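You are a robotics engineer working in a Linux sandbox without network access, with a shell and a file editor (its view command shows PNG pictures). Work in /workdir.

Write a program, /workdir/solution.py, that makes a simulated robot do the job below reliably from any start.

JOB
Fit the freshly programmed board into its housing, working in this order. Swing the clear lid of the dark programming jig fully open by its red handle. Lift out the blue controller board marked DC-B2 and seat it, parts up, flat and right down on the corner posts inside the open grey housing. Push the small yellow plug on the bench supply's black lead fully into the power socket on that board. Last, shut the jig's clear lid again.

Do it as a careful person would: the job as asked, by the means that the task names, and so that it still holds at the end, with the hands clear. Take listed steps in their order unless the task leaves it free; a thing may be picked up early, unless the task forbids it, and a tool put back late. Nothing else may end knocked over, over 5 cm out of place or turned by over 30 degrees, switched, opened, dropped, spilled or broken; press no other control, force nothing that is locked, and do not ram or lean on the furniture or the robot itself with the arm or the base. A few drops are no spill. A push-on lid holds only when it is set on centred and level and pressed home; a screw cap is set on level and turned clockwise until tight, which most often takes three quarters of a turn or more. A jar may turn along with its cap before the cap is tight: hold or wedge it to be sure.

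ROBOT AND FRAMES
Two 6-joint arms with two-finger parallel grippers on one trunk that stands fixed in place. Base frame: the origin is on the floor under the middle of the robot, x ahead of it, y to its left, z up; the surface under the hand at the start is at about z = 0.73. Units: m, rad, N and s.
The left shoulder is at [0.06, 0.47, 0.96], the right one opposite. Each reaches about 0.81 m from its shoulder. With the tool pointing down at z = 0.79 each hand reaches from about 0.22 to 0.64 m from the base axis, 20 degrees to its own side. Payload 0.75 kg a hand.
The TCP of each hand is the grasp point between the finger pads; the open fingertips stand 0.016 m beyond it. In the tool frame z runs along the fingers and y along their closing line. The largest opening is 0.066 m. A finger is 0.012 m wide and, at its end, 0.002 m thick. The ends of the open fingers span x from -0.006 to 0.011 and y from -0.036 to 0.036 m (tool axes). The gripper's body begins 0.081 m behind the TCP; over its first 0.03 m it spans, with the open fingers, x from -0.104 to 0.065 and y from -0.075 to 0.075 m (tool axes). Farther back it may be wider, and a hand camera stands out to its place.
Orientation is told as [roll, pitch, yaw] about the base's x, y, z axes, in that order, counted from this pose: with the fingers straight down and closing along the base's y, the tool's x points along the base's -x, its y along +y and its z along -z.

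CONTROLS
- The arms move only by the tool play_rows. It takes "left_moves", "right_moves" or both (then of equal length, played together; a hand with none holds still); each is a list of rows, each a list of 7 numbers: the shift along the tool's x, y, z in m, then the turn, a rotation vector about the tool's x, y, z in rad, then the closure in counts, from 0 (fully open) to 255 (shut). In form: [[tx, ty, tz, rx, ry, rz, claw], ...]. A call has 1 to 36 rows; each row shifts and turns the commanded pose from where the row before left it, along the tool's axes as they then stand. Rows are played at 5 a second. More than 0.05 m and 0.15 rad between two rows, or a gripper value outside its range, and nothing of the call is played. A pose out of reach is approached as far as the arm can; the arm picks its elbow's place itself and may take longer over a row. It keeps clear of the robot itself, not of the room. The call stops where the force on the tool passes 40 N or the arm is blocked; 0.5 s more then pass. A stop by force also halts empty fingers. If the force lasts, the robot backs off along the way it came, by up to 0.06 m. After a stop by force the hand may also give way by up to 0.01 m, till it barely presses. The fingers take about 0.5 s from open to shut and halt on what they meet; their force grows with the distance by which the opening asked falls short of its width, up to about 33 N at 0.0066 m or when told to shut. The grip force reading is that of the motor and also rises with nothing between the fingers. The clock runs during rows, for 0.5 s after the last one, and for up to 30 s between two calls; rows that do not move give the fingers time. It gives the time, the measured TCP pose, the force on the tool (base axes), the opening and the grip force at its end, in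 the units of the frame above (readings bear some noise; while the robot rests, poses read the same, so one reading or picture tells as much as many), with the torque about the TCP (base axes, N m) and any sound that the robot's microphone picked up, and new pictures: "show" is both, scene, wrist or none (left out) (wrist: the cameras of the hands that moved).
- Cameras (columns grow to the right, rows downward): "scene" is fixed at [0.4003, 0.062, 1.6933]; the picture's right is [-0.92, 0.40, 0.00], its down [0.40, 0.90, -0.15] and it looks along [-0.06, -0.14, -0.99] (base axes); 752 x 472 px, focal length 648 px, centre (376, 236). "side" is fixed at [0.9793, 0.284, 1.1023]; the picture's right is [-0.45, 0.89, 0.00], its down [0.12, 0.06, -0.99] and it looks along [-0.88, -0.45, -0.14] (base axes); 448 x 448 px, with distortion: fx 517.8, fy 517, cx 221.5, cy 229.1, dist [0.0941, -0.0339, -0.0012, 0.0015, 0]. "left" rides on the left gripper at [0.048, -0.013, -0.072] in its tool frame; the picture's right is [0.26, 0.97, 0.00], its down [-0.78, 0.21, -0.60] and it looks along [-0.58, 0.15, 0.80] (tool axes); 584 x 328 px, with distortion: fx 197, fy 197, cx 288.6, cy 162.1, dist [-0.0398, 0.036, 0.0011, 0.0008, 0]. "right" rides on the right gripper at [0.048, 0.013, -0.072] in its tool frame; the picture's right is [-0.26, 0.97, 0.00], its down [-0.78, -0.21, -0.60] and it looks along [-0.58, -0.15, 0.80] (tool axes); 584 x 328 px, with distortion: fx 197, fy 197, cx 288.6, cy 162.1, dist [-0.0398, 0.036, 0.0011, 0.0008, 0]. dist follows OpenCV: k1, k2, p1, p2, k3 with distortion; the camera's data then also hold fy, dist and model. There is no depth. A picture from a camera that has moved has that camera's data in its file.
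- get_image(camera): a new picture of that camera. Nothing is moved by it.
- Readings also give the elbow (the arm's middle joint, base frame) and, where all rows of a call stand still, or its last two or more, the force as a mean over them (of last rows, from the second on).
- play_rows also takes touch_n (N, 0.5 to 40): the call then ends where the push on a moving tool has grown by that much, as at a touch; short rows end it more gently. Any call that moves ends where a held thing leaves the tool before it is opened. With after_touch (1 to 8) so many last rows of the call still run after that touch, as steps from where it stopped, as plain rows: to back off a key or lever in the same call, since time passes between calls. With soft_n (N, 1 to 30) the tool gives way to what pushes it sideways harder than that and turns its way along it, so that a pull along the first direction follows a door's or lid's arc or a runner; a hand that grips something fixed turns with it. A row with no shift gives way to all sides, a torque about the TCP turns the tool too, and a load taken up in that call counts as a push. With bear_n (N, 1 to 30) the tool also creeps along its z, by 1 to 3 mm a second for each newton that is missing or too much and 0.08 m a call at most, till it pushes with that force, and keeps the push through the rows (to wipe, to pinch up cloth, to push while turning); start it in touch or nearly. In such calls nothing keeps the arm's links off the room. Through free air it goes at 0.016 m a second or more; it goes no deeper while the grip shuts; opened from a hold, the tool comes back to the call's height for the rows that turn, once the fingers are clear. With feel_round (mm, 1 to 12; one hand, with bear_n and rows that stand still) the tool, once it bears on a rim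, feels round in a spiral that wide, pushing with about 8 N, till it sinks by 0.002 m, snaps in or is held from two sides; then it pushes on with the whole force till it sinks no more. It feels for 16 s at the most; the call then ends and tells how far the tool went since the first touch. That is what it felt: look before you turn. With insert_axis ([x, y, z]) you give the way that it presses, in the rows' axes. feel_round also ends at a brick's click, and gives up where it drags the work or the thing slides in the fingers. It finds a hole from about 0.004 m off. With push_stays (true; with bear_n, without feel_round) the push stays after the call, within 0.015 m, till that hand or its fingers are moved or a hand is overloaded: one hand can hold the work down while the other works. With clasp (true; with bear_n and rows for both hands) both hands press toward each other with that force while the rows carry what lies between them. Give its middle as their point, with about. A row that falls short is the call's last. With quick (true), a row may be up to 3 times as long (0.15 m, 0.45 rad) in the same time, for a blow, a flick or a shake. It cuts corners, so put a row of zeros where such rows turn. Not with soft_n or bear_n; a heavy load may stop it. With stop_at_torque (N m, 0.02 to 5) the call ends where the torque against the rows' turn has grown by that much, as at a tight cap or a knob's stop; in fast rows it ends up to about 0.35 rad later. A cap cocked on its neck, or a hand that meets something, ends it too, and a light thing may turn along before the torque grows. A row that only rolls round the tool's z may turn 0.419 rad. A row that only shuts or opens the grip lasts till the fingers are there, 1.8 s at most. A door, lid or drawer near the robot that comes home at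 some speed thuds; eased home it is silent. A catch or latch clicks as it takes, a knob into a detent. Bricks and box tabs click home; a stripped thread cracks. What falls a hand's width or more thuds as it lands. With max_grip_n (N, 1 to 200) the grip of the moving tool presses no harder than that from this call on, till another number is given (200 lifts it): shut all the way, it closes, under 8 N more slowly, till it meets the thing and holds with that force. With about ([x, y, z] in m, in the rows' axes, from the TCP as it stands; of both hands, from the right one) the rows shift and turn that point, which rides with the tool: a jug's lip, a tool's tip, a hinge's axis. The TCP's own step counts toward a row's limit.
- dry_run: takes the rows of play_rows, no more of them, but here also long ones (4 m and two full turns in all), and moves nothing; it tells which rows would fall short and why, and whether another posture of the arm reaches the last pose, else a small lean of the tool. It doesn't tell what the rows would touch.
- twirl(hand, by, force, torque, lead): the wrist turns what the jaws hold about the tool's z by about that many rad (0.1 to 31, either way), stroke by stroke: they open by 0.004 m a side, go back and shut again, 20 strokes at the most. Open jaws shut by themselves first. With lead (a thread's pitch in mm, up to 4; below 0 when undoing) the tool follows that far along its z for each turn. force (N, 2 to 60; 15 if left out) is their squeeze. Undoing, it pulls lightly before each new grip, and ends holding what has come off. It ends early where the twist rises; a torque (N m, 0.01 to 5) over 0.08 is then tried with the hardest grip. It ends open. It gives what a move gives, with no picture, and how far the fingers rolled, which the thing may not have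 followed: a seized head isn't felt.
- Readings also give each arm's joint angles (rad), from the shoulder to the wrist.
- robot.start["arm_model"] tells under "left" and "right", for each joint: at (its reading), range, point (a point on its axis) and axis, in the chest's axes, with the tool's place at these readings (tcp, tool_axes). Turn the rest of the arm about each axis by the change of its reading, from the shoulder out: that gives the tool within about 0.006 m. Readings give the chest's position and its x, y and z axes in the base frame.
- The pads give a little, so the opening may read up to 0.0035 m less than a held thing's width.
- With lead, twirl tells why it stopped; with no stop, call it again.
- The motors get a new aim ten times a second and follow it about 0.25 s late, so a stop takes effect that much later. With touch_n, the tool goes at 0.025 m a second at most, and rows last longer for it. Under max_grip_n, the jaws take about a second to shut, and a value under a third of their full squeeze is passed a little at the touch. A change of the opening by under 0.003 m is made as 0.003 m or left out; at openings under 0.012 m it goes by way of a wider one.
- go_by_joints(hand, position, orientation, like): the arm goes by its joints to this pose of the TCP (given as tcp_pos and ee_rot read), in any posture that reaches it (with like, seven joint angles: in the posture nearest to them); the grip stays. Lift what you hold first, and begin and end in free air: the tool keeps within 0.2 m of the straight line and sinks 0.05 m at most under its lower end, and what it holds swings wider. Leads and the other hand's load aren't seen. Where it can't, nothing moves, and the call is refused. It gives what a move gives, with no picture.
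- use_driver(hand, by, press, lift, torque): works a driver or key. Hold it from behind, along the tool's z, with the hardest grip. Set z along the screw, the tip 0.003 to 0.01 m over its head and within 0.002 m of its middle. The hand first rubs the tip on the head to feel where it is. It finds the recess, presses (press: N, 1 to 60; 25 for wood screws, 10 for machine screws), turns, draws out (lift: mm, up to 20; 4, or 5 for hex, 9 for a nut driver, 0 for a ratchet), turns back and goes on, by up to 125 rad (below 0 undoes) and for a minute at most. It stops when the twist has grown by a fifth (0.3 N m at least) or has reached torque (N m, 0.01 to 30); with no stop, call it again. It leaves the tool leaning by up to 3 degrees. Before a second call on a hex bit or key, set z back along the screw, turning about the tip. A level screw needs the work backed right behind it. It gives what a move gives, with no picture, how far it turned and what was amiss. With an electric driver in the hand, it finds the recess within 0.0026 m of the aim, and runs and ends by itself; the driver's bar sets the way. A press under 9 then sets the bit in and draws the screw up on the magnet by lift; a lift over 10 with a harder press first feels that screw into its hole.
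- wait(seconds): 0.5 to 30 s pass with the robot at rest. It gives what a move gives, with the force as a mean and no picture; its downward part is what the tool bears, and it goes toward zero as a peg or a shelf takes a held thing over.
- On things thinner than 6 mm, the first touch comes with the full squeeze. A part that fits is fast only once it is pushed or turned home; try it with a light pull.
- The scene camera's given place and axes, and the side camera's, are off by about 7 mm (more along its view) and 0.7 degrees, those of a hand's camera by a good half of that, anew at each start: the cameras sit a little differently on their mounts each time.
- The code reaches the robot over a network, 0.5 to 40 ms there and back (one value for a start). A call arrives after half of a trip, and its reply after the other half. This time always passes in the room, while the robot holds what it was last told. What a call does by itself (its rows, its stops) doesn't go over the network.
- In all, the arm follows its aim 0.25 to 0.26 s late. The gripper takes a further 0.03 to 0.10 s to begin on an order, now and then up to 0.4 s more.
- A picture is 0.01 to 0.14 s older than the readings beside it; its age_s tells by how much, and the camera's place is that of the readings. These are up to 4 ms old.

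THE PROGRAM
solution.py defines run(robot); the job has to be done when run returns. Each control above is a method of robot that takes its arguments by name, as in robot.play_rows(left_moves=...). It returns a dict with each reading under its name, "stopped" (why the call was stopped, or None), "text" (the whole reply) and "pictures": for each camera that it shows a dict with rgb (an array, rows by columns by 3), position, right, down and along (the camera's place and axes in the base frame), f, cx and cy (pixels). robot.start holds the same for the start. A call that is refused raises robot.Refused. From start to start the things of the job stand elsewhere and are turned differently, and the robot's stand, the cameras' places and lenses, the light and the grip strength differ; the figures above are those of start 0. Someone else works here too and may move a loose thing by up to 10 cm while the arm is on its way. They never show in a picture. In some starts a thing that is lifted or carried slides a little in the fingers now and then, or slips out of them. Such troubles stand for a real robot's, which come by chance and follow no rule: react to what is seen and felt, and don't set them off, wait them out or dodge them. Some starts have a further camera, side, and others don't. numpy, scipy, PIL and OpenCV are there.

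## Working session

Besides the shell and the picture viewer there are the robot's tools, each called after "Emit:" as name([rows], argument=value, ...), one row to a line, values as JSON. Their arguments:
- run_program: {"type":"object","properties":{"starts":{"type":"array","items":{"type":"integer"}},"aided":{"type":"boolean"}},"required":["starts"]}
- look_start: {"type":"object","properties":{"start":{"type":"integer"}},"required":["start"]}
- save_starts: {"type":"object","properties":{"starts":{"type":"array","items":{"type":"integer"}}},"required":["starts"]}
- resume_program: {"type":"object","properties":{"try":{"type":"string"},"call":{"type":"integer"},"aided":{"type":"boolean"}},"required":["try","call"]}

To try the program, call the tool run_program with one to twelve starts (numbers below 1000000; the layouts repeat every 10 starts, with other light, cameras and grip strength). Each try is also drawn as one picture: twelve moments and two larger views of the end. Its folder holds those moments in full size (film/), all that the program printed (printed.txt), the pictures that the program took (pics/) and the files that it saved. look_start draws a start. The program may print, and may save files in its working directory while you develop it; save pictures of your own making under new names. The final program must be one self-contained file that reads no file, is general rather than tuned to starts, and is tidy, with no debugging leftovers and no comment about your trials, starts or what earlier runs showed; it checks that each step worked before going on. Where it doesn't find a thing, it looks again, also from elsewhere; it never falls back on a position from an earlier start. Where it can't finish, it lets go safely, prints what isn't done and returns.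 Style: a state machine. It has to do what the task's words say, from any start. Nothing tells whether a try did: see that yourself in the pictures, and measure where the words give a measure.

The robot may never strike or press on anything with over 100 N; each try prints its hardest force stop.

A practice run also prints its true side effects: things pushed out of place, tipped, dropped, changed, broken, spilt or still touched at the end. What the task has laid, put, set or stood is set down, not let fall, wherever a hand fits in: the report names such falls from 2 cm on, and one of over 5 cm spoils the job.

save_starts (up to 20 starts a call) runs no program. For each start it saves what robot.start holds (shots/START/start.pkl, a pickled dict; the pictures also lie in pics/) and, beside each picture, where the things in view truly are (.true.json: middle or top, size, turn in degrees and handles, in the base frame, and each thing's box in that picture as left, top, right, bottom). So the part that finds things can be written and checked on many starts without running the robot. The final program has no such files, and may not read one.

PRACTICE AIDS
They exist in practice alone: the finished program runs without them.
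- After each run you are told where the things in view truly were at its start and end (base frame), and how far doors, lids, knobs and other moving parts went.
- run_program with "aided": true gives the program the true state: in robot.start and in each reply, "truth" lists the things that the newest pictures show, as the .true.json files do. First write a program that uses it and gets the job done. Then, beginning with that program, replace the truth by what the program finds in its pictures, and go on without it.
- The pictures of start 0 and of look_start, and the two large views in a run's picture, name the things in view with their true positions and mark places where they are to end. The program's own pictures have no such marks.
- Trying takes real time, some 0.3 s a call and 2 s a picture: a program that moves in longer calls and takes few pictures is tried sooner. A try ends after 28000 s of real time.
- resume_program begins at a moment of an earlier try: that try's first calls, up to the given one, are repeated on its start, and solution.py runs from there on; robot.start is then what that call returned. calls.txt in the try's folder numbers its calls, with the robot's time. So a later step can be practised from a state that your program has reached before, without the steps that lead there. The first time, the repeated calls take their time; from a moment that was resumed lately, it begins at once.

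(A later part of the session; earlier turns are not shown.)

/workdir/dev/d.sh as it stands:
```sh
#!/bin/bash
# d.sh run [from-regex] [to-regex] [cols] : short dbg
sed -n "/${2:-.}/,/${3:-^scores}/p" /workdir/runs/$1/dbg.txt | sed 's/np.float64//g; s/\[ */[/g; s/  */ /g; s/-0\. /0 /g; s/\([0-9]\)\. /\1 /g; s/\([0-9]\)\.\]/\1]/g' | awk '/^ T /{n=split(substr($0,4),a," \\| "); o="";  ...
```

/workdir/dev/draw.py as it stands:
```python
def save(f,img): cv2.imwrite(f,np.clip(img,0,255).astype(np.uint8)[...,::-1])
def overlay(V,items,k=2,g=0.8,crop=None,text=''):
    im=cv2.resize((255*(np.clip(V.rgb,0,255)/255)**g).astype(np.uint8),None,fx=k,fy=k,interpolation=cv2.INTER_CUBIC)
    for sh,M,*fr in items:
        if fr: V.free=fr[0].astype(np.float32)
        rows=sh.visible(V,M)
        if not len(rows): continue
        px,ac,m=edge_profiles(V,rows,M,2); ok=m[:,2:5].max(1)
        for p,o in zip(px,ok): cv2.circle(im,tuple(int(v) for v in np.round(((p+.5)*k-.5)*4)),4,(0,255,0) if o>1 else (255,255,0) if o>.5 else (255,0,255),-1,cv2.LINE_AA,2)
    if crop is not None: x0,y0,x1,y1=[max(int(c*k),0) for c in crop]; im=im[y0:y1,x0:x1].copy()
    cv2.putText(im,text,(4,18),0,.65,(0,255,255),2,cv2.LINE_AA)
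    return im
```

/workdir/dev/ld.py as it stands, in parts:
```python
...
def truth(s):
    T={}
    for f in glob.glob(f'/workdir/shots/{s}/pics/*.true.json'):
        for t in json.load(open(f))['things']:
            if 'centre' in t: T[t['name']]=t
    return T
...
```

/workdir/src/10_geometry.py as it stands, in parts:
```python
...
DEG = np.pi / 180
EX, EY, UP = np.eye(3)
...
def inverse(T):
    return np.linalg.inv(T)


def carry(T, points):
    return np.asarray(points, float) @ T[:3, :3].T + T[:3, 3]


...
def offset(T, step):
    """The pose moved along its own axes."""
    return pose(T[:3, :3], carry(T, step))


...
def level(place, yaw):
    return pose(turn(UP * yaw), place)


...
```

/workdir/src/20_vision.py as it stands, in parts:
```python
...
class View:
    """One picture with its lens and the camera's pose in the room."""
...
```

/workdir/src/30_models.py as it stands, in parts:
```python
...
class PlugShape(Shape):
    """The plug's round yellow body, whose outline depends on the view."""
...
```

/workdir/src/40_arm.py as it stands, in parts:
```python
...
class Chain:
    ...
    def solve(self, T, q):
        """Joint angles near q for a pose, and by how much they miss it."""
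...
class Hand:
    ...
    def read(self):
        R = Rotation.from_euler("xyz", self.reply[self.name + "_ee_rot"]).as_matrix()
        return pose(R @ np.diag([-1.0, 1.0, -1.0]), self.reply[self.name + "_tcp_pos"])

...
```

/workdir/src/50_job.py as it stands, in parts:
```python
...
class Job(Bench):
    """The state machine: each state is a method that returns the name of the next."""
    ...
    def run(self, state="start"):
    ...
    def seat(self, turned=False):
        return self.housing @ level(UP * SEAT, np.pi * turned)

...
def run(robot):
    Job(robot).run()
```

```bash
cd /workdir && dev/d.sh 023_start59 '== open_lid' '^18 ' 150; python3 - <<'E'
import pickle,re
d=pickle.load(open('/workdir/runs/023_start59/log.pkl','rb'))
for n,k,kw,r in d['log']:
    if 7<=n<=15: print(n,k,r.get('left_joint angles'),[l[:260] for l in r['text'].split('\n') if 'reach' in l or 'stopp' in l])
import glob
for f in sorted(glob.glob('/workdir/runs/02[1-3]*/log.pkl')):
    d=pickle.load(open(f,'rb'))
    for n,k,kw,r in d['log']:
        for l in r['text'].split('\n'):
            if 'out of reach' in l: print(f[14:25],n,l[:250])
E
```

```text
== open_lid 4 lid 0
 choice ['right', 1, 52] 2.40 1.8s
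 choice [-100, 60] 5.69 0.2s
5 l at [461.6 123.6 923.2] miss [4.1 1.6 6.8] 0.8 w65.9 
 T | brd 520,74,823 y-135 t0 | hou 410,-85,746 y-135 t0 | jig 527,67,788 y-135 t0 | lid -0.0 | plg 412,-236,748 y-61 t0
 agree l [514.7 75.1 730 ] y44.4 t0.0 twist [-1.3 0 -1.9] shift [-3.1 1.3 -1 ]
7 l grip (0,) w0.0 25.9
8 l at [454.6 185.5 876.5] miss [-0.3 2.4 -1.1] 0.4 w0.0 
10 l at [515.2 212.5 816.2] miss [-31.6 -67.5 7.2] 25.0 w0.0 
11 l at [482.4 143.8 823.6] miss [1.2 1.2 -0.2] 0.5 w0.0 
12 l at [514.4 213.4 805.1] miss [-30.8 -68.4 6.3] 25.4 F[0 0 -1] read [3 -3 6.5] w0.0 s0.361
13 l at [502.1 220.2 780.7] miss [12.3 -6.8 24.4] 4.2 F[0 0 -8] read [2.1 -1.4 4.9] w0.0 s0.357
14 r at [420.6 66.2 948.9] miss [2.3 -2.6 5.3] 0.7 w65.9 
15 r grip (0.034,) w33.9 0.2
 agree r [475.5 115.2 872.5] y44.4 t0.0 twist [0.1 0.2 0.2] shift [-13 7.4 6.9]
17 r at [442.1 87 912.3] miss [1.4 -3.2 1 ] 0.4 w33.9 
 agree r [475.5 115.2 872.5] y44.4 t0.0 twist [-0.1 0.2 0.6] shift [-10.1 8.6 4.6]
19 r at [452.6 93.5 889.4] miss [1.2 0.4 3.5] 0.5 w33.9 
20 r at [455.2 93.6 896.1] miss [-1.4 0.3 -3.2] 0.5 w33.9 
21 r at [452.8 93.8 894.4] miss [1 0.1 -1.5] 0.1 w33.9 
 agree r [475.5 115.2 872.5] y44.4 t0.0 twist [-0.5 0.1 0.6] shift [-10.1 8.7 3.9]
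23 r at [465.1 103.1 871.8] miss [-1 0.9 0.7] 0.1 w33.9 
24 r grip (0,) w9.0 32.8
25 r at [463.5 104.5 872.4] miss [-0.2 -0.3 -1 ] 0.4 F[0 0 4] read [8 13.7 -11.3] w9.0 s0.546
26 r at [463.8 104.6 873 ] miss [-0.5 -0.4 -1.6] 0.7 F[0 0 5.5] read [2.5 4.2 -12.2] w9.0 s0.546
27 r at [467 106 884.6] miss [-3.7 -1.8 -13.2] 1.7 F[0 0 7] read [5.2 7.4 -10.5] w8.6 s0.546
28 r at [474.9 96.8 916.2] miss [4 -3 4.2] 0.5 F[0.4 -0.4 0.8] read [6.9 14.9 -8.9] w8.2 s0.546
29 r at [488.5 82.6 942.8] miss [4.1 -3.8 4.7] 1.9 F[0.5 -0.5 0.7] read [9.5 17.4 -8.3] w7.8 s0.546
30 r at [504 65.5 962.6] miss [6.7 -5.6 5 ] 3.3 F[0.6 -0.6 0.5] read [18.2 24.3 -4.7] w8.2 s0.545
31 r at [522.6 45.3 977.2] miss [6.8 -5.8 3.1] 3.6 F[0.7 -0.7 0.3] read [12.9 18.1 -4.5] w9.0 s0.537
32 r at [548.5 20.7 986.3] miss [1.6 -3.5 0.5] 3.3 F[0.7 -0.7 0.1] read [-2 5.3 6.3] w10.1 s0.532
33 r at [574.4 -6.3 986.2] miss [2.4 -1.9 -0.5] 3.7 F[0.7 -0.7 -0.2] read [-5.5 2 7.6] w10.9 s0.526
34 r at [585 -15.8 984 ] miss [5.7 -7.2 -2.9] 2.9 F[0.7 -0.7 -0.3] read [-9.1 1.7 7.8] w10.9 s0.526
35 r at [585.6 -16.1 984 ] miss [5.9 -6.3 -2.5] 3.2 F[0.7 -0.7 -0.3] read [-1.8 5.2 8.3] w10.5 s0.525
37 r grip (0.034,) w33.9 0.1
38 r at [557.2 -70 1013.9] miss [0.6 -1.8 2 ] 0.4 w33.9 
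39 l grip (0,) w0.0 26.0
40 l at [461.1 243.6 829.9] miss [-1.6 1.7 -3.2] 0.5 w0.0 
== check_open 40 lid 91
41 l at [308.2 360.8 1073.6] miss [1.8 -0.8 -3.6] 1.3 w0.0 
43 r at [308.6 -359.3 1075.4] miss [1.4 -0.7 -5.4] 1.4 w33.9 
 T | brd 520,76,824 y-136 t0 | lid 95.0
== take_board 46 lid 95
 choice ['left', -90, 27, 0] 0.02 0.0s
47 l at [514.5 112.2 897.9] miss [4.8 4.5 13 ] 1.5 w65.9 
 T | jig 527,69,788 y-136 t0
 agree l [515.9 76.7 730 ] y43.4 t0.0 twist [-1.3 -0.3 -2.2] shift [-3.7 0.1 -1.5]
50 l grip (0.025,) w25.0 0.2
51 l at [535.4 100 867.8] miss [1.6 -2.2 6.5] 0.7 w25.0 
52 l at [536.4 96 877 ] miss [0.6 1.8 -2.7] 0.3 w25.0 
53 l at [535.6 99.3 871.2] miss [1.4 -1.5 3.1] 0.7 w25.0 
54 l at [537.3 95.7 875.6] miss [-0.3 2.1 -1.3] 0.4 w25.0 
55 l grip (0.025,) w25.0 0.2
56 l at [535.7 95.7 851.5] miss [0.2 0.2 0.6] 0.3 w25.0 
57 l grip (0.025,) w25.0 0.1
58 l at [535.9 95.1 840.4] miss [-0.7 0.7 -2.1] 0.2 w25.0 
59 l at [534.2 97 836.6] miss [1 -1.2 1.7] 0.3 w25.0 
60 l at [535.9 94.4 838.3] miss [-0.7 1.4 0 ] 0.4 w25.0 
61 l at [534.8 96.3 837.7] miss [0.4 -0.5 0.6] 0.4 w25.0 
62 l grip (0.025,) w25.0 0.0
63 l grip (0,) w12.9 32.8
64 l at [532.2 97.2 863.7] miss [2.2 -1.4 4.4] 0.4 w12.9 
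== seat_board 64 lid 95
 T | brd 517,77,851 y-136 t0
66 l at [532.7 97.2 864.7] miss [-0.5 0 -1 ] 0.1 w12.9 
67 l at [370.5 -59.1 864 ] miss [-0.9 -1.4 -0.4] 0.5 w12.9 
68 l at [369.8 -60 830.8] miss [-0.2 -0.5 1.4] 0.3 w12.9 
 T | brd 355,-80,816 y-135 t1
 agree l [402.5 -83.1 730 ] y44.6 t0.0 twist [-0.7 0.2 -1.7] shift [-5.7 4 -0.1]
70 l at [411.2 -71 808.7] miss [0.1 0.3 -1 ] 0.3 w12.9 
 T | brd 399,-95,793 y-135 t0
 agree l [402.5 -83.1 730 ] y44.6 t0.0 twist [-0.4 -0.1 -1.4] shift [-6 3 -0.1]
72 l at [422.3 -60.5 789.9] miss [0.1 -0.2 0.7] 0.3 w12.9 
 T | brd 410,-84,774 y-135 t1
 agree l [402.5 -83.1 730 ] y44.6 t0.0 twist [-0.2 -0.2 -1.3] shift [-5.9 3.1 0.3]
74 l at [422.6 -60.7 773.6] miss [0.1 -0.3 -0.1] 0.2 w12.9 
 T | brd 411,-84,758 y-135 t1
 agree l [402.5 -83.1 730 ] y44.6 t0.0 twist [-0.7 -0.2 -1.4] shift [-5.4 3.4 0.2]
76 l at [423.5 -60.3 771.5] miss [-1.1 -0.3 -1 ] 0.2 w12.9 
77 l at [423.6 -61.4 772.2] miss [-1.2 0.8 -1.7] 0.4 w12.9 
78 l at [422.2 -61.3 770.4] miss [0.2 0.7 0.1] 0.3 w12.9 
 T | brd 410,-85,755 y-135 t0
 agree l [402.5 -83.1 730 ] y44.6 t0.0 twist [-0.6 -0.1 -1.5] shift [-5.4 3.3 0 ]
80 l at [421.4 -59.9 767.2] miss [0.8 -0.5 3.4] 0.6 w12.9 
81 l at [422.3 -60.3 768.9] miss [-0.1 -0.1 1.7] 0.2 w12.9 
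82 l at [421.6 -59.6 769.9] miss [0.6 -0.8 0.7] 0.3 w12.9 
83 l at [422.5 -62.3 773.2] miss [-0.3 1.9 -2.6] 0.5 w12.9 
84 l at [422 -60.8 763.1] miss [0.2 0.4 -2.5] 0.2 F[0 0 -0.5] read [0.2 -1.6 4.7] w12.9 s0.561
86 l grip (0.025,) w25.0 0.0
87 l at [408.3 -42 828.8] miss [-4.2 -0.7 -0.5] 0.3 w25.0 
== check_board 87 lid 95
88 l at [381.1 -61.5 836.6] miss [-1.9 2.2 -2.5] 0.3 w25.0 
 T | brd 410,-84,747 y-135 t0
 agree l [402.5 -83.1 730 ] y44.6 t0.0 twist [-1 0 -1.9] shift [-6.5 3.1 -0.6]
91 l at [371.2 -71.8 836 ] miss [0.2 0.7 -1.8] 0.7 w65.5 
 agree l [402.5 -83.1 730 ] y44.6 t0.0 twist [-0.1 0.1 -2.2] shift [-7.2 2.5 -1.4]
 sits [0.9 0 0 ] zmax 0.4 xymax 1.1 2
== find_plug 92 lid 95
93 l at [308.6 361.4 1076.8] miss [1.4 -1.4 -6.8] 2.0 w65.5 
== take_plug 94 lid 95
95 r at [371.7 -104.6 827.5] miss [3.4 2.6 6.7] 1.0 w65.9 
 agree r [402.5 -83.1 730 ] y44.6 t0.0 twist [1.8 -0.9 0.9] shift [-9.3 6.4 1.4]
97 r at [369.9 -298.7 832.2] miss [0.8 -4.3 -4.4] 0.9 w65.9 
99 r at [390.4 -207.5 828.1] miss [-2.1 -0.1 -0.6] 0.1 w65.9 
 choice [(-35.37620913103195), 36] 0.01 0.0s
101 r grip (0.026,) w26.1 0.0
102 r at [368 -208.3 818.2] miss [-1 0.7 1.2] 0.1 w26.1 
104 r at [389.3 -220 795.6] miss [-1.4 -2.3 -0.6] 0.7 w26.1 
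106 r at [397.2 -229.3 776.7] miss [0.4 -0.1 -0.3] 0.3 w26.1 
108 r at [408 -237 757.6] miss [-0.4 0.4 1 ] 0.1 w26.1 
109 r at [407.7 -234.3 761.5] miss [-0.1 -2.3 -2.9] 0.4 w26.1 
110 r at [406.9 -238.2 757.5] miss [0.7 1.6 1.1] 0.3 w26.1 
111 r at [407.4 -236.2 759.5] miss [0.2 -0.4 -0.9] 0.2 w26.1 
112 r grip (0,) w12.5 33.2
113 r at [406.7 -236.2 814.5] miss [1.5 1 0.9] 0.3 w12.5 
== aim_plug 113 lid 95
 choice [-20] 0.00 0.0s
114 r at [422.2 -63.9 814.8] miss [-0.2 1.6 3.2] 0.6 w12.5 
115 r at [421.6 -63.2 815.9] miss [0.4 0.9 2.1] 0.4 w12.5 
 choice [(-100.58389963381995), 15, 0.22] 0.01 0.1s
116 l at [462.4 84.8 860.2] miss [3.4 1.5 3.3] 0.7 w65.5 
 T | plg 426,-63,807 y-46 t1
 agree r [402.5 -83.1 743 ] y44.6 t0.0 twist [1.5 0.1 1.8] shift [-10.7 5.5 -0.7]
 agree l [402.5 -83.1 743 ] y44.6 t0.0 twist [-2.1 1.1 -1.5] shift [-0.7 1.5 -1.6]
 plugerr [3.7 -1.7 -1 ] foot [-4.1 1.6 34.5] tilt 1/1 held [-1.9 -0.6 0.7]
119 r at [424.2 -61.3 798.4] miss [-0.2 -1 -2.1] 0.4 w12.5 
120 r at [423.7 -62.7 796.1] miss [0.3 0.4 0.2] 0.2 w12.5 
 T | plg 429,-62,786 y-47 t1
 agree r [402.5 -83.1 743 ] y44.6 t0.0 twist [1.1 -0.2 1.7] shift [-11 6.1 -1.2]
 agree l [402.5 -83.1 743 ] y44.6 t0.0 twist [-2 0.8 -1.3] shift [-1.7 1.9 -1 ]
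 plugerr [3.7 -0.7 -1.6] foot [-0.1 0.3 13 ] tilt 1/1 held [-1.8 -0.4 0.4]
123 r at [423.1 -63.6 787.5] miss [0.7 1.1 1.1] 0.4 w12.5 
124 r at [424.1 -62.4 788.5] miss [-0.3 -0.1 0.1] 0.5 w12.5 
 T | plg 430,-62,779 y-47 t1
 agree r [402.5 -83.1 743 ] y44.6 t0.0 twist [1.1 -0.2 1.7] shift [-10.9 6.4 -1.1]
 agree l [402.5 -83.1 743 ] y44.6 t0.0 twist [-2 0.8 -0.9] shift [-2.5 1.7 -1.4]
 plugerr [3 -0.6 -0.8] foot [0.5 1.1 6.6] tilt 2/1 held [-2.1 -0.4 1 ]
127 r at [425.4 -61 789 ] miss [-1.5 -1.5 -2 ] 0.2 w12.5 
128 r at [424.5 -62.4 787.7] miss [-0.6 -0.1 -0.7] 0.4 w12.5 
 T | plg 430,-63,778 y-47 t2
 agree r [402.5 -83.1 743 ] y44.6 t0.0 twist [1 0 1.7] shift [-10.9 6.4 -1.4]
 agree l [402.5 -83.1 743 ] y44.6 t0.0 twist [-2 1 -0.8] shift [-2.6 1.1 -2.3]
 plugerr [2.8 0.1 -0.9] foot [0.4 -0.3 5.6] tilt 1/2 held [-2.7 -0.3 1.2]
131 r at [424.5 -63.8 784.6] miss [0.2 1 2.2] 0.2 w12.5 
132 r at [423.9 -62.8 787.2] miss [0.8 0 -0.4] 0.0 w12.5 
133 r at [425.2 -62.7 787.2] miss [-0.5 -0.1 -0.4] 0.2 w12.5 
134 r at [424.8 -63 782.6] miss [-0.1 0.2 -3.8] 0.2 F[0 0 -0.5] read [-8.9 -14.5 8.1] w12.5 s0.523
== push_plug 134 lid 95
 ! 135 play_rows None [('heard', 'snap')]
135 r at [423.7 -63.2 781.4] miss [1.1 0.2 0.2] 1.1 F[0.3 0.3 -4 ] read [-1.5 -4.2 9.9] w12.1 s0.523
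138 r grip (0.026,) w26.1 0.0
139 r at [394.6 -49.9 842.1] miss [-0.8 -1.2 1.7] 0.2 w26.1 
== check_plug 139 lid 95
140 l at [307.4 357.6 1075.1] miss [2.6 2.4 -5.1] 0.9 w65.5 
141 r at [379.3 -106.9 836.2] miss [1.2 -1.1 -2 ] 0.2 w26.1 
 T | brd 407,-83,747 y-135 t0 | hou 409,-84,746 y-135 t0 | plg 430,-63,772 y-48 t0
 agree r [402.5 -83.1 730 ] y44.6 t0.0 twist [1.6 -1.5 0.4] shift [-8.1 5.3 0.8]
144 r at [370.6 -95.9 834.1] miss [0.3 2.3 0.1] 0.3 w65.9 
 agree r [402.5 -83.1 730 ] y44.6 t0.0 twist [2.2 0 0.7] shift [-7.6 5.4 1.9]
 sits [-0.1 2 1 ] zmax 1.3 xymax 2.1 2
== shut_lid 145 lid 95
146 r at [307 -362.6 1071.6] miss [3 2.6 -1.6] 0.8 w65.9 
 choice ['right', 1, 52] 2.59 1.8s
148 r at [576.6 -119.4 981.8] miss [2.9 -2.9 6.6] 1.1 w65.9 
149 r grip (0.034,) w33.9 0.0
 agree r [600.2 -12.5 975.4] y43.4 t95.0 twist [0.2 0.2 0.4] shift [-1.6 0.8 -5.4]
151 r at [585.8 -71.6 980.9] miss [-1.8 -1.3 1 ] 0.2 w33.9 
 agree r [600.2 -12.5 975.4] y43.4 t95.0 twist [-0.7 -0.3 0.3] shift [-1.3 0.5 -3.5]
153 r at [586.6 -48.4 977.6] miss [-0.3 0.2 1.1] 0.1 w33.9 
 agree r [600.2 -12.5 975.4] y43.4 t95.0 twist [-1.2 -1.7 0.3] shift [-1.6 1.2 -2.8]
155 r at [588.4 -23.7 974.8] miss [0.2 0.2 0.7] 0.3 w33.9 
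156 r grip (0,) w12.5 33.2
157 r at [555.6 10.7 980.9] miss [4.9 -3.8 1.9] 1.5 F[-0.7 0.7 0 ] read [-0.4 -2.4 -5.4] w9.7 s0.526
158 r at [526.5 39.8 970.5] miss [2.9 -1.4 3.6] 1.0 F[-0.7 0.7 -0.3] read [-14.2 -14.6 1.1] w9.4 s0.536
159 r at [502.1 64.2 949.2] miss [1.3 0 3.5] 0.9 F[-0.6 0.6 -0.6] read [-1.5 -6.1 3 ] w9.4 s0.544
160 r at [485.1 81.7 921.5] miss [-1.1 1.7 1.3] 0.8 F[-0.4 0.4 -0.8] read [-2.9 -8.3 2.8] w9.4 s0.544
161 r at [474.8 92.7 891.2] miss [-1.9 1.9 -1.8] 0.5 F[-0.2 0.3 -0.9] read [0.2 -3.3 4 ] w9.4 s0.545
162 r at [471.2 97.3 871.3] miss [-1.3 0.6 -3.7] 0.3 F[-0.1 0.1 -1 ] read [-9.6 -19.9 5.6] w9.4 s0.548
163 r at [471.4 97.3 870.8] miss [-1.1 1 -6.1] 0.2 F[-0.1 0.1 -1 ] read [-14.2 -24 7.8] w9.4 s0.548
164 r at [471.3 97.1 871 ] miss [0.1 0.2 -0.2] 0.4 F[0 0 -4] read [-5.3 -9.9 8.5] w9.4 s0.549
 ! 165 play_rows None [('heard', 'click')]
165 r at [470.1 96.9 866.9] miss [1.3 0.4 3.9] 0.9 F[0 0 -8] read [2.8 2.4 13.9] w9.4 s0.549
167 r grip (0.034,) w33.5 0.0
168 r at [437.5 68.2 919.1] miss [-1.1 -1.5 1.1] 0.8 w33.5 
== check_shut 168 lid 1
169 r at [306.5 -358.4 1072.8] miss [3.5 -1.6 -2.8] 1.5 w33.5 
 T | lid -0.0
== finish 171 lid 0
END board [0.7 -2.1 1 ] t 0 plug [0.4 -0.1 25 ] t 0 done 4 967s
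SEQ start@0 survey@0 open_lid@4 check_open@40 take_board@46 seat_board@64 check_board@87 find_plug@92 take_plug@94 aim_plug@113 push_plug@134 check_pl
scores 0:0.94/0.94/0.94 0:0.91/0.91/0.91 3:0.92 4:0.85 6:0.70 16:0.98 18:0.95 22:0.92 45:0.94 46:0.86 48:0.88 49:0.95 55:0.87 57:0.86 62:0.82 65:0.87 
7 play_rows [0.681, 0.463, 0.0, 1.407, 0.11, 0.981, -0.344] []
8 play_rows [0.463, 0.337, 0.0, 2.18, 2.253, 0.531, -2.595] []
9 play_rows [0.527, 0.546, 0.0, 2.059, -3.068, 0.454, 3.067] []
10 play_rows [0.525, 0.546, 0.0, 2.061, -3.07, 0.454, 3.067] []
11 play_rows [0.529, 0.572, 0.0, 1.995, 2.409, 0.536, -2.716] []
12 play_rows [0.531, 0.578, 0.0, 2.059, -3.047, 0.487, 3.047] []
13 play_rows [0.531, 0.607, 0.0, 2.075, -3.046, 0.457, 3.047] []
14 play_rows [0.529, 0.607, 0.0, 2.079, -3.046, 0.456, 3.047] []
15 play_rows [0.529, 0.609, 0.0, 2.079, -3.046, 0.456, 3.047] []
023_start53 192 left hand out of reach, approached as far as the arm can: row 4 (row 4: the arm would meet the other arm; short by 0.009 m and 0.087 rad)
023_start53 193 right hand out of reach, approached as far as the arm can: row 3 (row 3: the arm would meet the other arm; short by 0.016 m and 0.0 rad)
```

```bash
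cd /workdir && cp -r src dev/src_023
cat > dev/replay2.py <<'E'
"""replay2.py run srcdir : records the inputs of the in-hand plug track with the truth"""
import sys,glob,pickle,copy
RUN,srcdir=sys.argv[1:3]
for _f in sorted(glob.glob(srcdir+'/*.py')): exec(compile(open(_f).read(),_f,'exec'))
d=pickle.load(open(f'/workdir/runs/{RUN}/log.pkl','rb'))
class Fake:
    Refused=KeyError
    def __init__(s): s.start=d['start']; s.i=0; s.truth={}
    def __getattr__(s,k):
        def f(**kw):
            n,kk,kw0,r=d['log'][s.i]; s.i+=1
            assert kk==k,(n,k,kk)
            for t in r.get('truth') or []:
                if 'centre' in t: s.truth[t['name']]=t
            return r
        return f
rob=Fake(); job=Job(rob); rec=[]
_track=track
def track(views,shape,T,spread,reaches=(10,6,4,3,2),prior=None):
    r=_track(views,shape,T,spread,reaches,prior)
    if prior is not None:
        rec.append(dict(n=rob.i,views=[dict(copy.deepcopy(v.__dict__),rgb=v.rgb.astype(np.uint8)) for v in views],T=T,prior=prior,res=r,hand=job.hand.pose,seat=job.seat(),truth=copy.deepcopy(rob.truth),visit=job.visits['aim_plug']))
    return r
try: job.run()
except (AssertionError,IndexError) as e: print('diverged',e)
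pickle.dump(rec,open(f'/workdir/runs/{RUN}/plugs.pkl','wb')); print(RUN,len(rec),rob.i,len(d['log']))
E
(for r in 33 35 36 41; do echo "021_start$r dev/src_old4"; done; for r in 50 52 53 54 56 57 58 59; do echo "023_start$r dev/src_023"; done) | OMP_NUM_THREADS=1 xargs -P2 -L1 python3 dev/replay2.py
```

```text
021_start35 4 167 168
021_start33 4 188 189
021_start41 4 166 167
021_start36 4 185 186
023_start50 4 161 162
023_start52 4 162 163
diverged (193, 'go_by_joints', 'play_rows')
023_start53 12 193 205
023_start54 8 190 191
023_start57 4 177 178
023_start56 8 198 199
023_start58 4 161 162
023_start59 4 171 172
```

```bash
cd /workdir && cat > dev/ev3.py <<'E'
exec(open('/workdir/dev/ld.py').read())
np.set_printoptions(precision=1,suppress=True)
def mk(d):
    v=View.__new__(View); v.__dict__.update(d); v.rgb=v.rgb.astype(np.float32); return v
R={f.split('/')[-2][4:]:[r for r in pickle.load(open(f,'rb')) if r['visit']==1] for f in sorted(glob.glob('/workdir/runs/02[13]_*/plugs.pkl'))}
def err(r,P):
    T=r['truth']; b=T['controller board']; B=level(np.array(b['centre'])-UP*.004,(b['yaw']+180)*DEG); P=inverse(r['seat'])@P
    return 1e3*P[:3,:3].T@(carry(P,[0,0,-.003])-carry(inverse(B),T['supply lead plug']['centre']))
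def ev(tag,n,spread,bias=(0,0,0),shape=PlugShape(),show=True):
    E=[];M=[]
    for k,rs in R.items():
        e=[];mm=[]
        for r in rs:
            pr=offset(r['prior'],bias)
            P,m=track([mk(v) for v in r['views'][:n]],shape,pr,spread,(12,8,6,4,3,2),pr); e.append(err(r,P)); mm.append(m)
        E.append(np.mean(e[1:],0)); M.append(np.mean(mm))
    E=np.array(E); print(tag,'x',E[:,0],'rms %.1f'%np.sqrt((E[:,0]**2).mean()),'y %.1f'%E[:,1].mean(),'z %.1f'%np.sqrt((E[:,2]**2).mean()),'m %.2f'%np.mean(M))
if __name__=='__main__':
    print(list(R))
    s=[.003,.001,.004,.03,.12,.001]; b=(-.0017,0,.0024)
    ev('two     ',2,s); ev('one     ',1,s); ev('two bias',2,s,b); ev('one bias',1,s,b)
    ev('one tight',1,[.001,.001,.001,.03,.06,.001],b); ev('one tight2',1,[.002,.001,.0005,.03,.06,.001],b); ev('one tight3',1,[.002,.001,.0003,.03,.03,.001],b)
E
python3 dev/ev3.py
```

```text
['start33', 'start35', 'start36', 'start41', 'start50', 'start52', 'start53', 'start54', 'start56', 'start57', 'start58', 'start59']
two      x [ 0.2 -1.2 -1.2 -0.6 -0.6  2.1  2.1  1.9 -0.5 -0.4  0.4  3.2] rms 1.5 y -0.7 z 1.3 m 0.79
one      x [ 1.  -0.7  1.3  1.8 -0.6  1.9  3.8 -0.7  0.6  0.2  0.6  3.6] rms 1.8 y -0.8 z 1.6 m 0.78
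two bias x [-0.6 -2.2 -1.5 -0.7 -0.7  1.8  1.6  1.6 -0.7 -0.7 -0.5  2.9] rms 1.5 y -0.6 z 1.3 m 0.80
one bias x [-0.6 -1.5 -0.3  0.6 -1.6  0.5  2.5 -2.  -0.6 -1.3 -0.6  2.7] rms 1.5 y -0.6 z 1.1 m 0.78
one tight x [-0.5 -0.6 -0.9  0.6 -1.5  0.7  2.5 -1.9 -0.5 -0.5 -0.4  2.9] rms 1.4 y -0.6 z 0.9 m 0.76
one tight2 x [ 0.2 -0.2 -1.5 -0.2 -1.1  0.6  2.7 -1.9 -0.1 -0.9 -0.1  1.6] rms 1.2 y -0.6 z 1.0 m 0.76
one tight3 x [ 0.5 -0.3 -1.6 -0.3 -1.1  0.6  2.7 -1.9 -0.3 -1.  -0.2  1.4] rms 1.2 y -0.6 z 1.0 m 0.72
```

```bash
cd /workdir; ls; ls dev src runs | head -120; wc -l src/*; cat src/10_geometry.py src/40_arm.py
```

```text
__pycache__
dev
pics
runs
shots
solution.py
src
start0
view
dev:
__pycache__
build.sh
cfg.json
d.sh
draw.py
ev1.py
ev2.py
ev3.py
exp.py
fitk.py
fitk2.py
g1.py
g2.py
g3.py
g4.py
g5.py
g6.py
g7.py
h1.py
id.py
id2.py
j1.py
j2.py
ld.py
lib.py
lp.py
lp2.py
mont.py
ov.sh
p1.py
p2.py
p3.py
p4.py
p5.py
reach.py
replay.py
replay2.py
s.sh
small.pkl
src_023
src_old1
src_old2
src_old3
src_old4
sub.py
summ.py
tail.py
vis.py
z.py
zoom.py

runs:
002_start0
003_start0
004_start0
005_start0
005_start1
006_start3
007_start0
008_start0
009_start0
010_start0
011_start0
012_start11
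012_start23
013_start0
014_start0
015_start0
016_start0
017_start0
018_start0
019_start0
020_start1
020_start2
020_start3
020_start4
020_start5
020_start6
020_start7
020_start8
020_start9
021_start33
021_start35
021_start36
021_start41
022_start36
022_start42
022_start43
022_start46
023_start50
023_start52
023_start53
023_start54
023_start56
023_start57
023_start58
023_start59

src:
10_geometry.py
20_vision.py
30_models.py
40_arm.py
50_job.py
   90 src/10_geometry.py
  281 src/20_vision.py
  201 src/30_models.py
  247 src/40_arm.py
  703 src/50_job.py
 1522 total
"""Moves the programmed board from its jig into its housing, plugs the supply lead in and shuts the jig."""
from collections import Counter

import cv2
import numpy as np
from scipy import ndimage
from scipy.spatial.transform import Rotation

DEG = np.pi / 180
EX, EY, UP = np.eye(3)
TABLE = 0.73


# ---------------------------------------------------------------- geometry

def unit(v):
    v = np.asarray(v, float)
    return v / np.maximum(np.linalg.norm(v, axis=-1, keepdims=True), 1e-12)


def turn(vector):
    return Rotation.from_rotvec(vector).as_matrix()


def turn_vector(matrix):
    return Rotation.from_matrix(matrix).as_rotvec()


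def square(matrix):
    """The nearest true rotation."""
    return Rotation.from_matrix(matrix).as_matrix()


def pose(rotation, place):
    T = np.eye(4)
    T[:3, :3], T[:3, 3] = rotation, place
    return T


def inverse(T):
    return np.linalg.inv(T)


def carry(T, points):
    return np.asarray(points, float) @ T[:3, :3].T + T[:3, 3]


def shifted(T, offset):
    return pose(T[:3, :3], T[:3, 3] + offset)


def offset(T, step):
    """The pose moved along its own axes."""
    return pose(T[:3, :3], carry(T, step))


def swing(point, vector):
    """The motion that turns by a rotation vector about a point."""
    R = turn(vector)
    return pose(R, point - R @ np.asarray(point, float))


def level(place, yaw):
    return pose(turn(UP * yaw), place)


def yaw_of(T):
    return np.arctan2(T[1, 0], T[0, 0])


def wrap(angle):
    return (angle + np.pi) % (2 * np.pi) - np.pi


def tool(place, heading, lean, roll=0.0):
    """Tool pose whose fingers lean from straight down toward a heading (degrees)."""
    R = turn(UP * heading * DEG) @ turn(EX * roll * DEG) @ turn(-EY * lean * DEG)
    return pose(R @ np.diag([-1.0, 1.0, -1.0]), place)


def between(A, B, step, angle):
    """Evenly spaced poses from A (left out) to B."""
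    w, d = turn_vector(A[:3, :3].T @ B[:3, :3]), B[:3, 3] - A[:3, 3]
    n = max(1, int(np.ceil(max(np.linalg.norm(d) / step, np.linalg.norm(w) / angle))))
    return [pose(A[:3, :3] @ turn(w * k / n), A[:3, 3] + d * k / n) for k in range(1, n + 1)]


def grid(*axes):
    return np.stack(np.meshgrid(*axes, indexing="ij"), -1).reshape(-1, len(axes))


# ---------------------------------------------------------------- the arms

class Chain:
    """The kinematics of one arm."""

    def __init__(self, start, name):
        model = start["arm_model"][name]
        chest = pose(square(np.array(start["chest axes"]).T), start["chest position"])
        self.used = [0, 1, 3, 4, 5, 6]
        self.zero = np.array(model["at"])[self.used]
        self.limits = np.array(model["range"])[self.used]
        self.points = carry(chest, np.array(model["point"])[self.used])
        self.axes = unit(np.array(model["axis"])[self.used]) @ chest[:3, :3].T
        self.tip = chest @ pose(square(np.array(model["tool_axes"]).T), model["tcp"])
        self.shoulder = self.points[1]

    def forward(self, q):
        """The tool's pose and its Jacobian."""
        T, points, axes = np.eye(4), [], []
        for point, axis, R in zip(self.points, self.axes, turn(self.axes * (q - self.zero)[:, None])):
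            points.append(carry(T, point))
            axes.append(T[:3, :3] @ axis)
            T = T @ pose(R, point - R @ point)
        T = T @ self.tip
        return T, np.vstack([np.cross(axes, T[:3, 3] - np.array(points)).T, np.array(axes).T])

    def solve(self, T, q):
        """Joint angles near q for a pose, and by how much they miss it."""
        scale = np.array([1, 1, 1, 0.2, 0.2, 0.2])
        for _ in range(60):
            now, J = self.forward(q)
            miss = scale * np.r_[T[:3, 3] - now[:3, 3], turn_vector(T[:3, :3] @ now[:3, :3].T)]
            if np.linalg.norm(miss) < 3e-5:
                break
            J = J * scale[:, None]
            step = np.linalg.solve(J.T @ J + 2e-5 * np.eye(6), J.T @ miss)
            q = np.clip(q + step * min(1, 0.3 / max(abs(step).max(), 1e-9)), *self.limits.T)
        return q, np.linalg.norm(miss)

    def strain(self, poses, reach=0.56):
        """0 for poses that the arm holds at ease; it grows near the ends of its reach and ranges."""
        worst = 0.0
        for T in poses:
            q, miss = self.solve(T, self.zero)
            stretch = np.linalg.norm(T[:3, 3] - 0.2 * T[:3, 2] - self.shoulder)
            room = np.minimum(q - self.limits[:, 0], self.limits[:, 1] - q).min()
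            worst = max(worst, 1000 * miss + max(0, (stretch - reach) / 0.02) ** 2
                        + max(0, (0.08 - room) / 0.04) + max(0, (0.5 - q[4]) / 0.15) ** 2)
        return worst


class Hand:
    """One arm with its gripper and camera.

    Poses are true ones: what the camera has shown of the readings' error is allowed for. The
    joints are soft and stick, so each is led by its friction band and by the load it is to bear.
    """

    # Small rolls make the robot solve for its joints anew, which it skips for a pose that is nearly met.
    NUDGES = (0.03, -0.03, 0.03, -0.03, 0.014, -0.014, 0.014, 0)
    STIFFNESS = np.array([50.0, 130.0, 230.0, 10.4, 37.0, 10.4])
    WIDEST = 0.066

    def __init__(self, robot, name):
        self.robot, self.name, self.reply, self.other = robot, name, robot.start, None
        self.chain = Chain(robot.start, name)
        self.command, self.claw = self.read, 0
        self.friction = np.array([[0, -9, 2, 0, -3, 0], [2, 20, 4.5, 0.5, 1, 0.5]], float).T * 1e-3
        self.doubt = np.array([np.diag([0.005, 0.0005 + 0.1 * band]) ** 2 for band in self.friction[:, 1]])
        self.twist, self.shift, self.heard = np.eye(3), np.zeros(3), ""
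        self.mount, self.mount_match = None, 0.0

    @property
    def read(self):
        R = Rotation.from_euler("xyz", self.reply[self.name + "_ee_rot"]).as_matrix()
        return pose(R @ np.diag([-1.0, 1.0, -1.0]), self.reply[self.name + "_tcp_pos"])

    @property
    def pose(self):
        return pose(self.twist @ self.read[:3, :3], self.read[:3, 3] + self.shift)

    @property
    def place(self):
        return self.pose[:3, 3]

    @property
    def heading(self):
        return np.arctan2(-self.pose[0, 1], self.pose[1, 1]) / DEG

    @property
    def joints(self):
        return self.chain.solve(self.read, np.array(self.reply[self.name + "_joint angles"])[self.chain.used])[0]

    @property
    def opening(self):
        return self.reply[self.name + "_width"]

    @property
    def holds(self):
        return self.claw == 255 and self.opening > 0.004

    def as_read(self, T):
        return pose(self.twist.T @ T[:3, :3], T[:3, 3] - self.shift)

    def body(self, T):
        """Points on the fingers, the gripper and the forearm with the tool at a pose."""
        forearm = np.linspace(carry(T, (0, 0, -0.2)), self.chain.shoulder + 0.2 * UP, 10)
        return np.vstack([carry(T, finger_cloud([self.opening])), carry(T, GRIPPER_CLOUD), forearm])

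    def call(self, control, **arguments):
        """After a stop, the commanded poses of both hands are the measured ones."""
        reply = control(**arguments)
        self.heard += str(reply.get("heard", ""))
        for hand in (self, self.other):
            hand.reply = reply
            if reply["stopped"]:
                hand.command = hand.read

    def play(self, commands):
        """Sends these commanded poses as rows. Returns False if the call was stopped."""
        path = [self.command]
        for T in commands:
            path += between(path[-1], T, 0.048, 0.145)
        for first in range(1, len(path), 36):
            steps = [inverse(A) @ B for A, B in zip(path[first - 1:], path[first:first + 36])]
            rows = [[*map(float, D[:3, 3]), *map(float, turn_vector(D[:3, :3])), self.claw] for D in steps]
            self.call(self.robot.play_rows, **{self.name + "_moves": rows})
            if self.reply["stopped"]:
                return False
            if "out of reach" in self.reply["text"]:
                self.command = self.read
                self.call(self.robot.go_by_joints, hand=self.name, position=self.reply[self.name + "_tcp_pos"],
                          orientation=self.reply[self.name + "_ee_rot"], like=self.reply[self.name + "_joint angles"])
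                return False
            self.command = path[first + len(rows) - 1]
        return True

    def follow(self, poses, force=None, fine=False):
        """Goes through the poses: in free air, or against something with a force."""
        q = first = self.joints
        rest, way = q.copy(), np.zeros(6)
        aim = self.chain.solve(self.command, q)[0]
        sag, band = self.friction.T
        aims = []
        for T in poses:
            q = self.chain.solve(self.as_read(T), q)[0]
            load = 0 if force is None else self.chain.forward(q)[1][:3].T @ force / self.STIFFNESS
            moves = (abs(q - rest) > 0.0004) | (force is not None)
            way = np.where(moves, np.clip((q - rest + load) / 0.0004, -1, 1), way)
            if not aims:
                aims.append(np.where(moves, rest + sag + load + 0.8 * way * band, aim))
            aim = np.where(moves, q + sag + load + way * band, aim)
            rest = np.where(moves, q, rest)
            aims.append(aim)
        aims += [aim + [0, 0, 0, 0, 0, roll] for roll in (self.NUDGES if fine else [0])]
        done = self.play([self.chain.forward(c)[0] for c in aims + [aim]])
        if done and force is None:
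            self.learn(aim - self.joints, way, abs(self.joints - first).max(), 0.0012 if fine else 0.005)
        return done

    def learn(self, lags, ways, travel, noise):
        """A Kalman step on each joint's sag and friction band, from how far it stayed behind its aim."""
        for friction, doubt, lag, way in zip(self.friction, self.doubt, lags, ways):
            doubt[0, 0] += (0.0005 + 0.01 * travel) ** 2
            if way:
                h = np.array([1, way])
                gain = doubt @ h / (h @ doubt @ h + (noise + 0.005 * travel) ** 2)
                friction += gain * np.clip(lag - h @ friction, -0.015, 0.015)
                doubt -= np.outer(gain, h @ doubt)
        self.friction = np.clip(self.friction, [-0.04, 0], [0.04, 0.03])

    def line(self, places, step):
        """Poses from here through these places to a last pose.

        The tool turns as if the joints turned evenly, so the wrist never has to straighten.
        """
        corners = np.array([self.place, *places[:-1], places[-1][:3, 3]])
        first, last = self.joints, self.chain.solve(self.as_read(places[-1]), self.chain.zero)[0]
        along = np.r_[0, np.cumsum(np.linalg.norm(np.diff(corners, axis=0), axis=1) + 1e-9)]
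        count = int(max(along[-1] / step, abs(last - first).max() / 0.12)) + 1
        return [pose(self.twist @ self.chain.forward(first + share * (last - first))[0][:3, :3],
                     [np.interp(share * along[-1], along, axis) for axis in corners.T])
                for share in np.arange(1, count + 1) / count]

    def move(self, T, step=0.02, **options):
        return self.follow(self.line([T], step), **options)

    def settle(self, T, within, tries=4):
        """Moves until the hand is that near to the pose."""
        for _ in range(tries):
            miss = inverse(self.pose) @ T
            if np.linalg.norm(miss[:3, 3]) < within and np.linalg.norm(turn_vector(miss[:3, :3])) < 12 * within:
                return
            self.move(T, 0.015, fine=True)

    def press(self, T, force):
        return self.follow([T] * 2, -force * UP)

    def relax(self):
        """Takes the load off the joints where the hand stands."""
        self.play([self.chain.forward(self.joints + self.friction[:, 0])[0]] * 2)

    def grip(self, opening):
        claw = int(round(255 * (1 - opening / self.WIDEST)))
        if claw != self.claw:
            self.claw = claw
            self.play([self.command] * 5)

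    def calibrate(self, picture):
        """Finds the camera's place on the hand from where it sees the fingertips."""
        view = View(picture)
        given = inverse(self.read) @ view.pose
        view.pose = np.eye(4)
        for reach in (20, 30, 12):
            M, match = track([view], finger_shape(self.opening), inverse(given), [0.005] * 3 + [0.004] * 3,
                             (reach, 14, 10, 6, 4, 3, 2))
            if self.mount is None or match > self.mount_match:
                self.mount, self.mount_match = inverse(M), match

    def view(self):
        picture = self.robot.get_image(camera=self.name)["pictures"][self.name]
        if self.mount_match < 0.8 and self.opening > 0.06:
            self.calibrate(picture)
        view = View(picture)
        view.pose = self.pose @ self.mount
        for hull in finger_hulls(self.opening):
            view.cover(carry(self.pose, hull))
        return view

    def agree(self, view, seen, known):
        """Corrects the hand's pose, and with it the view's, by a thing whose pose is known.

        What is too much for an error of the hand is the thing's own move: returns its pose.
        """
        R = square(known[:3, :3] @ seen[:3, :3].T)
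        if abs(yaw_of(R @ self.twist)) > 8 * DEG:
            R = turn(-UP * yaw_of(R)) @ R
        place = self.place + R @ (seen[:3, 3] - self.place)
        error = known[:3, 3] - place
        if np.linalg.norm((self.shift + error)[:2]) > 0.03:
            error[:2] = 0
        self.twist, self.shift = R @ self.twist, self.shift + error
        view.pose = self.pose @ self.mount
        return pose(R @ seen[:3, :3], place + error)
```

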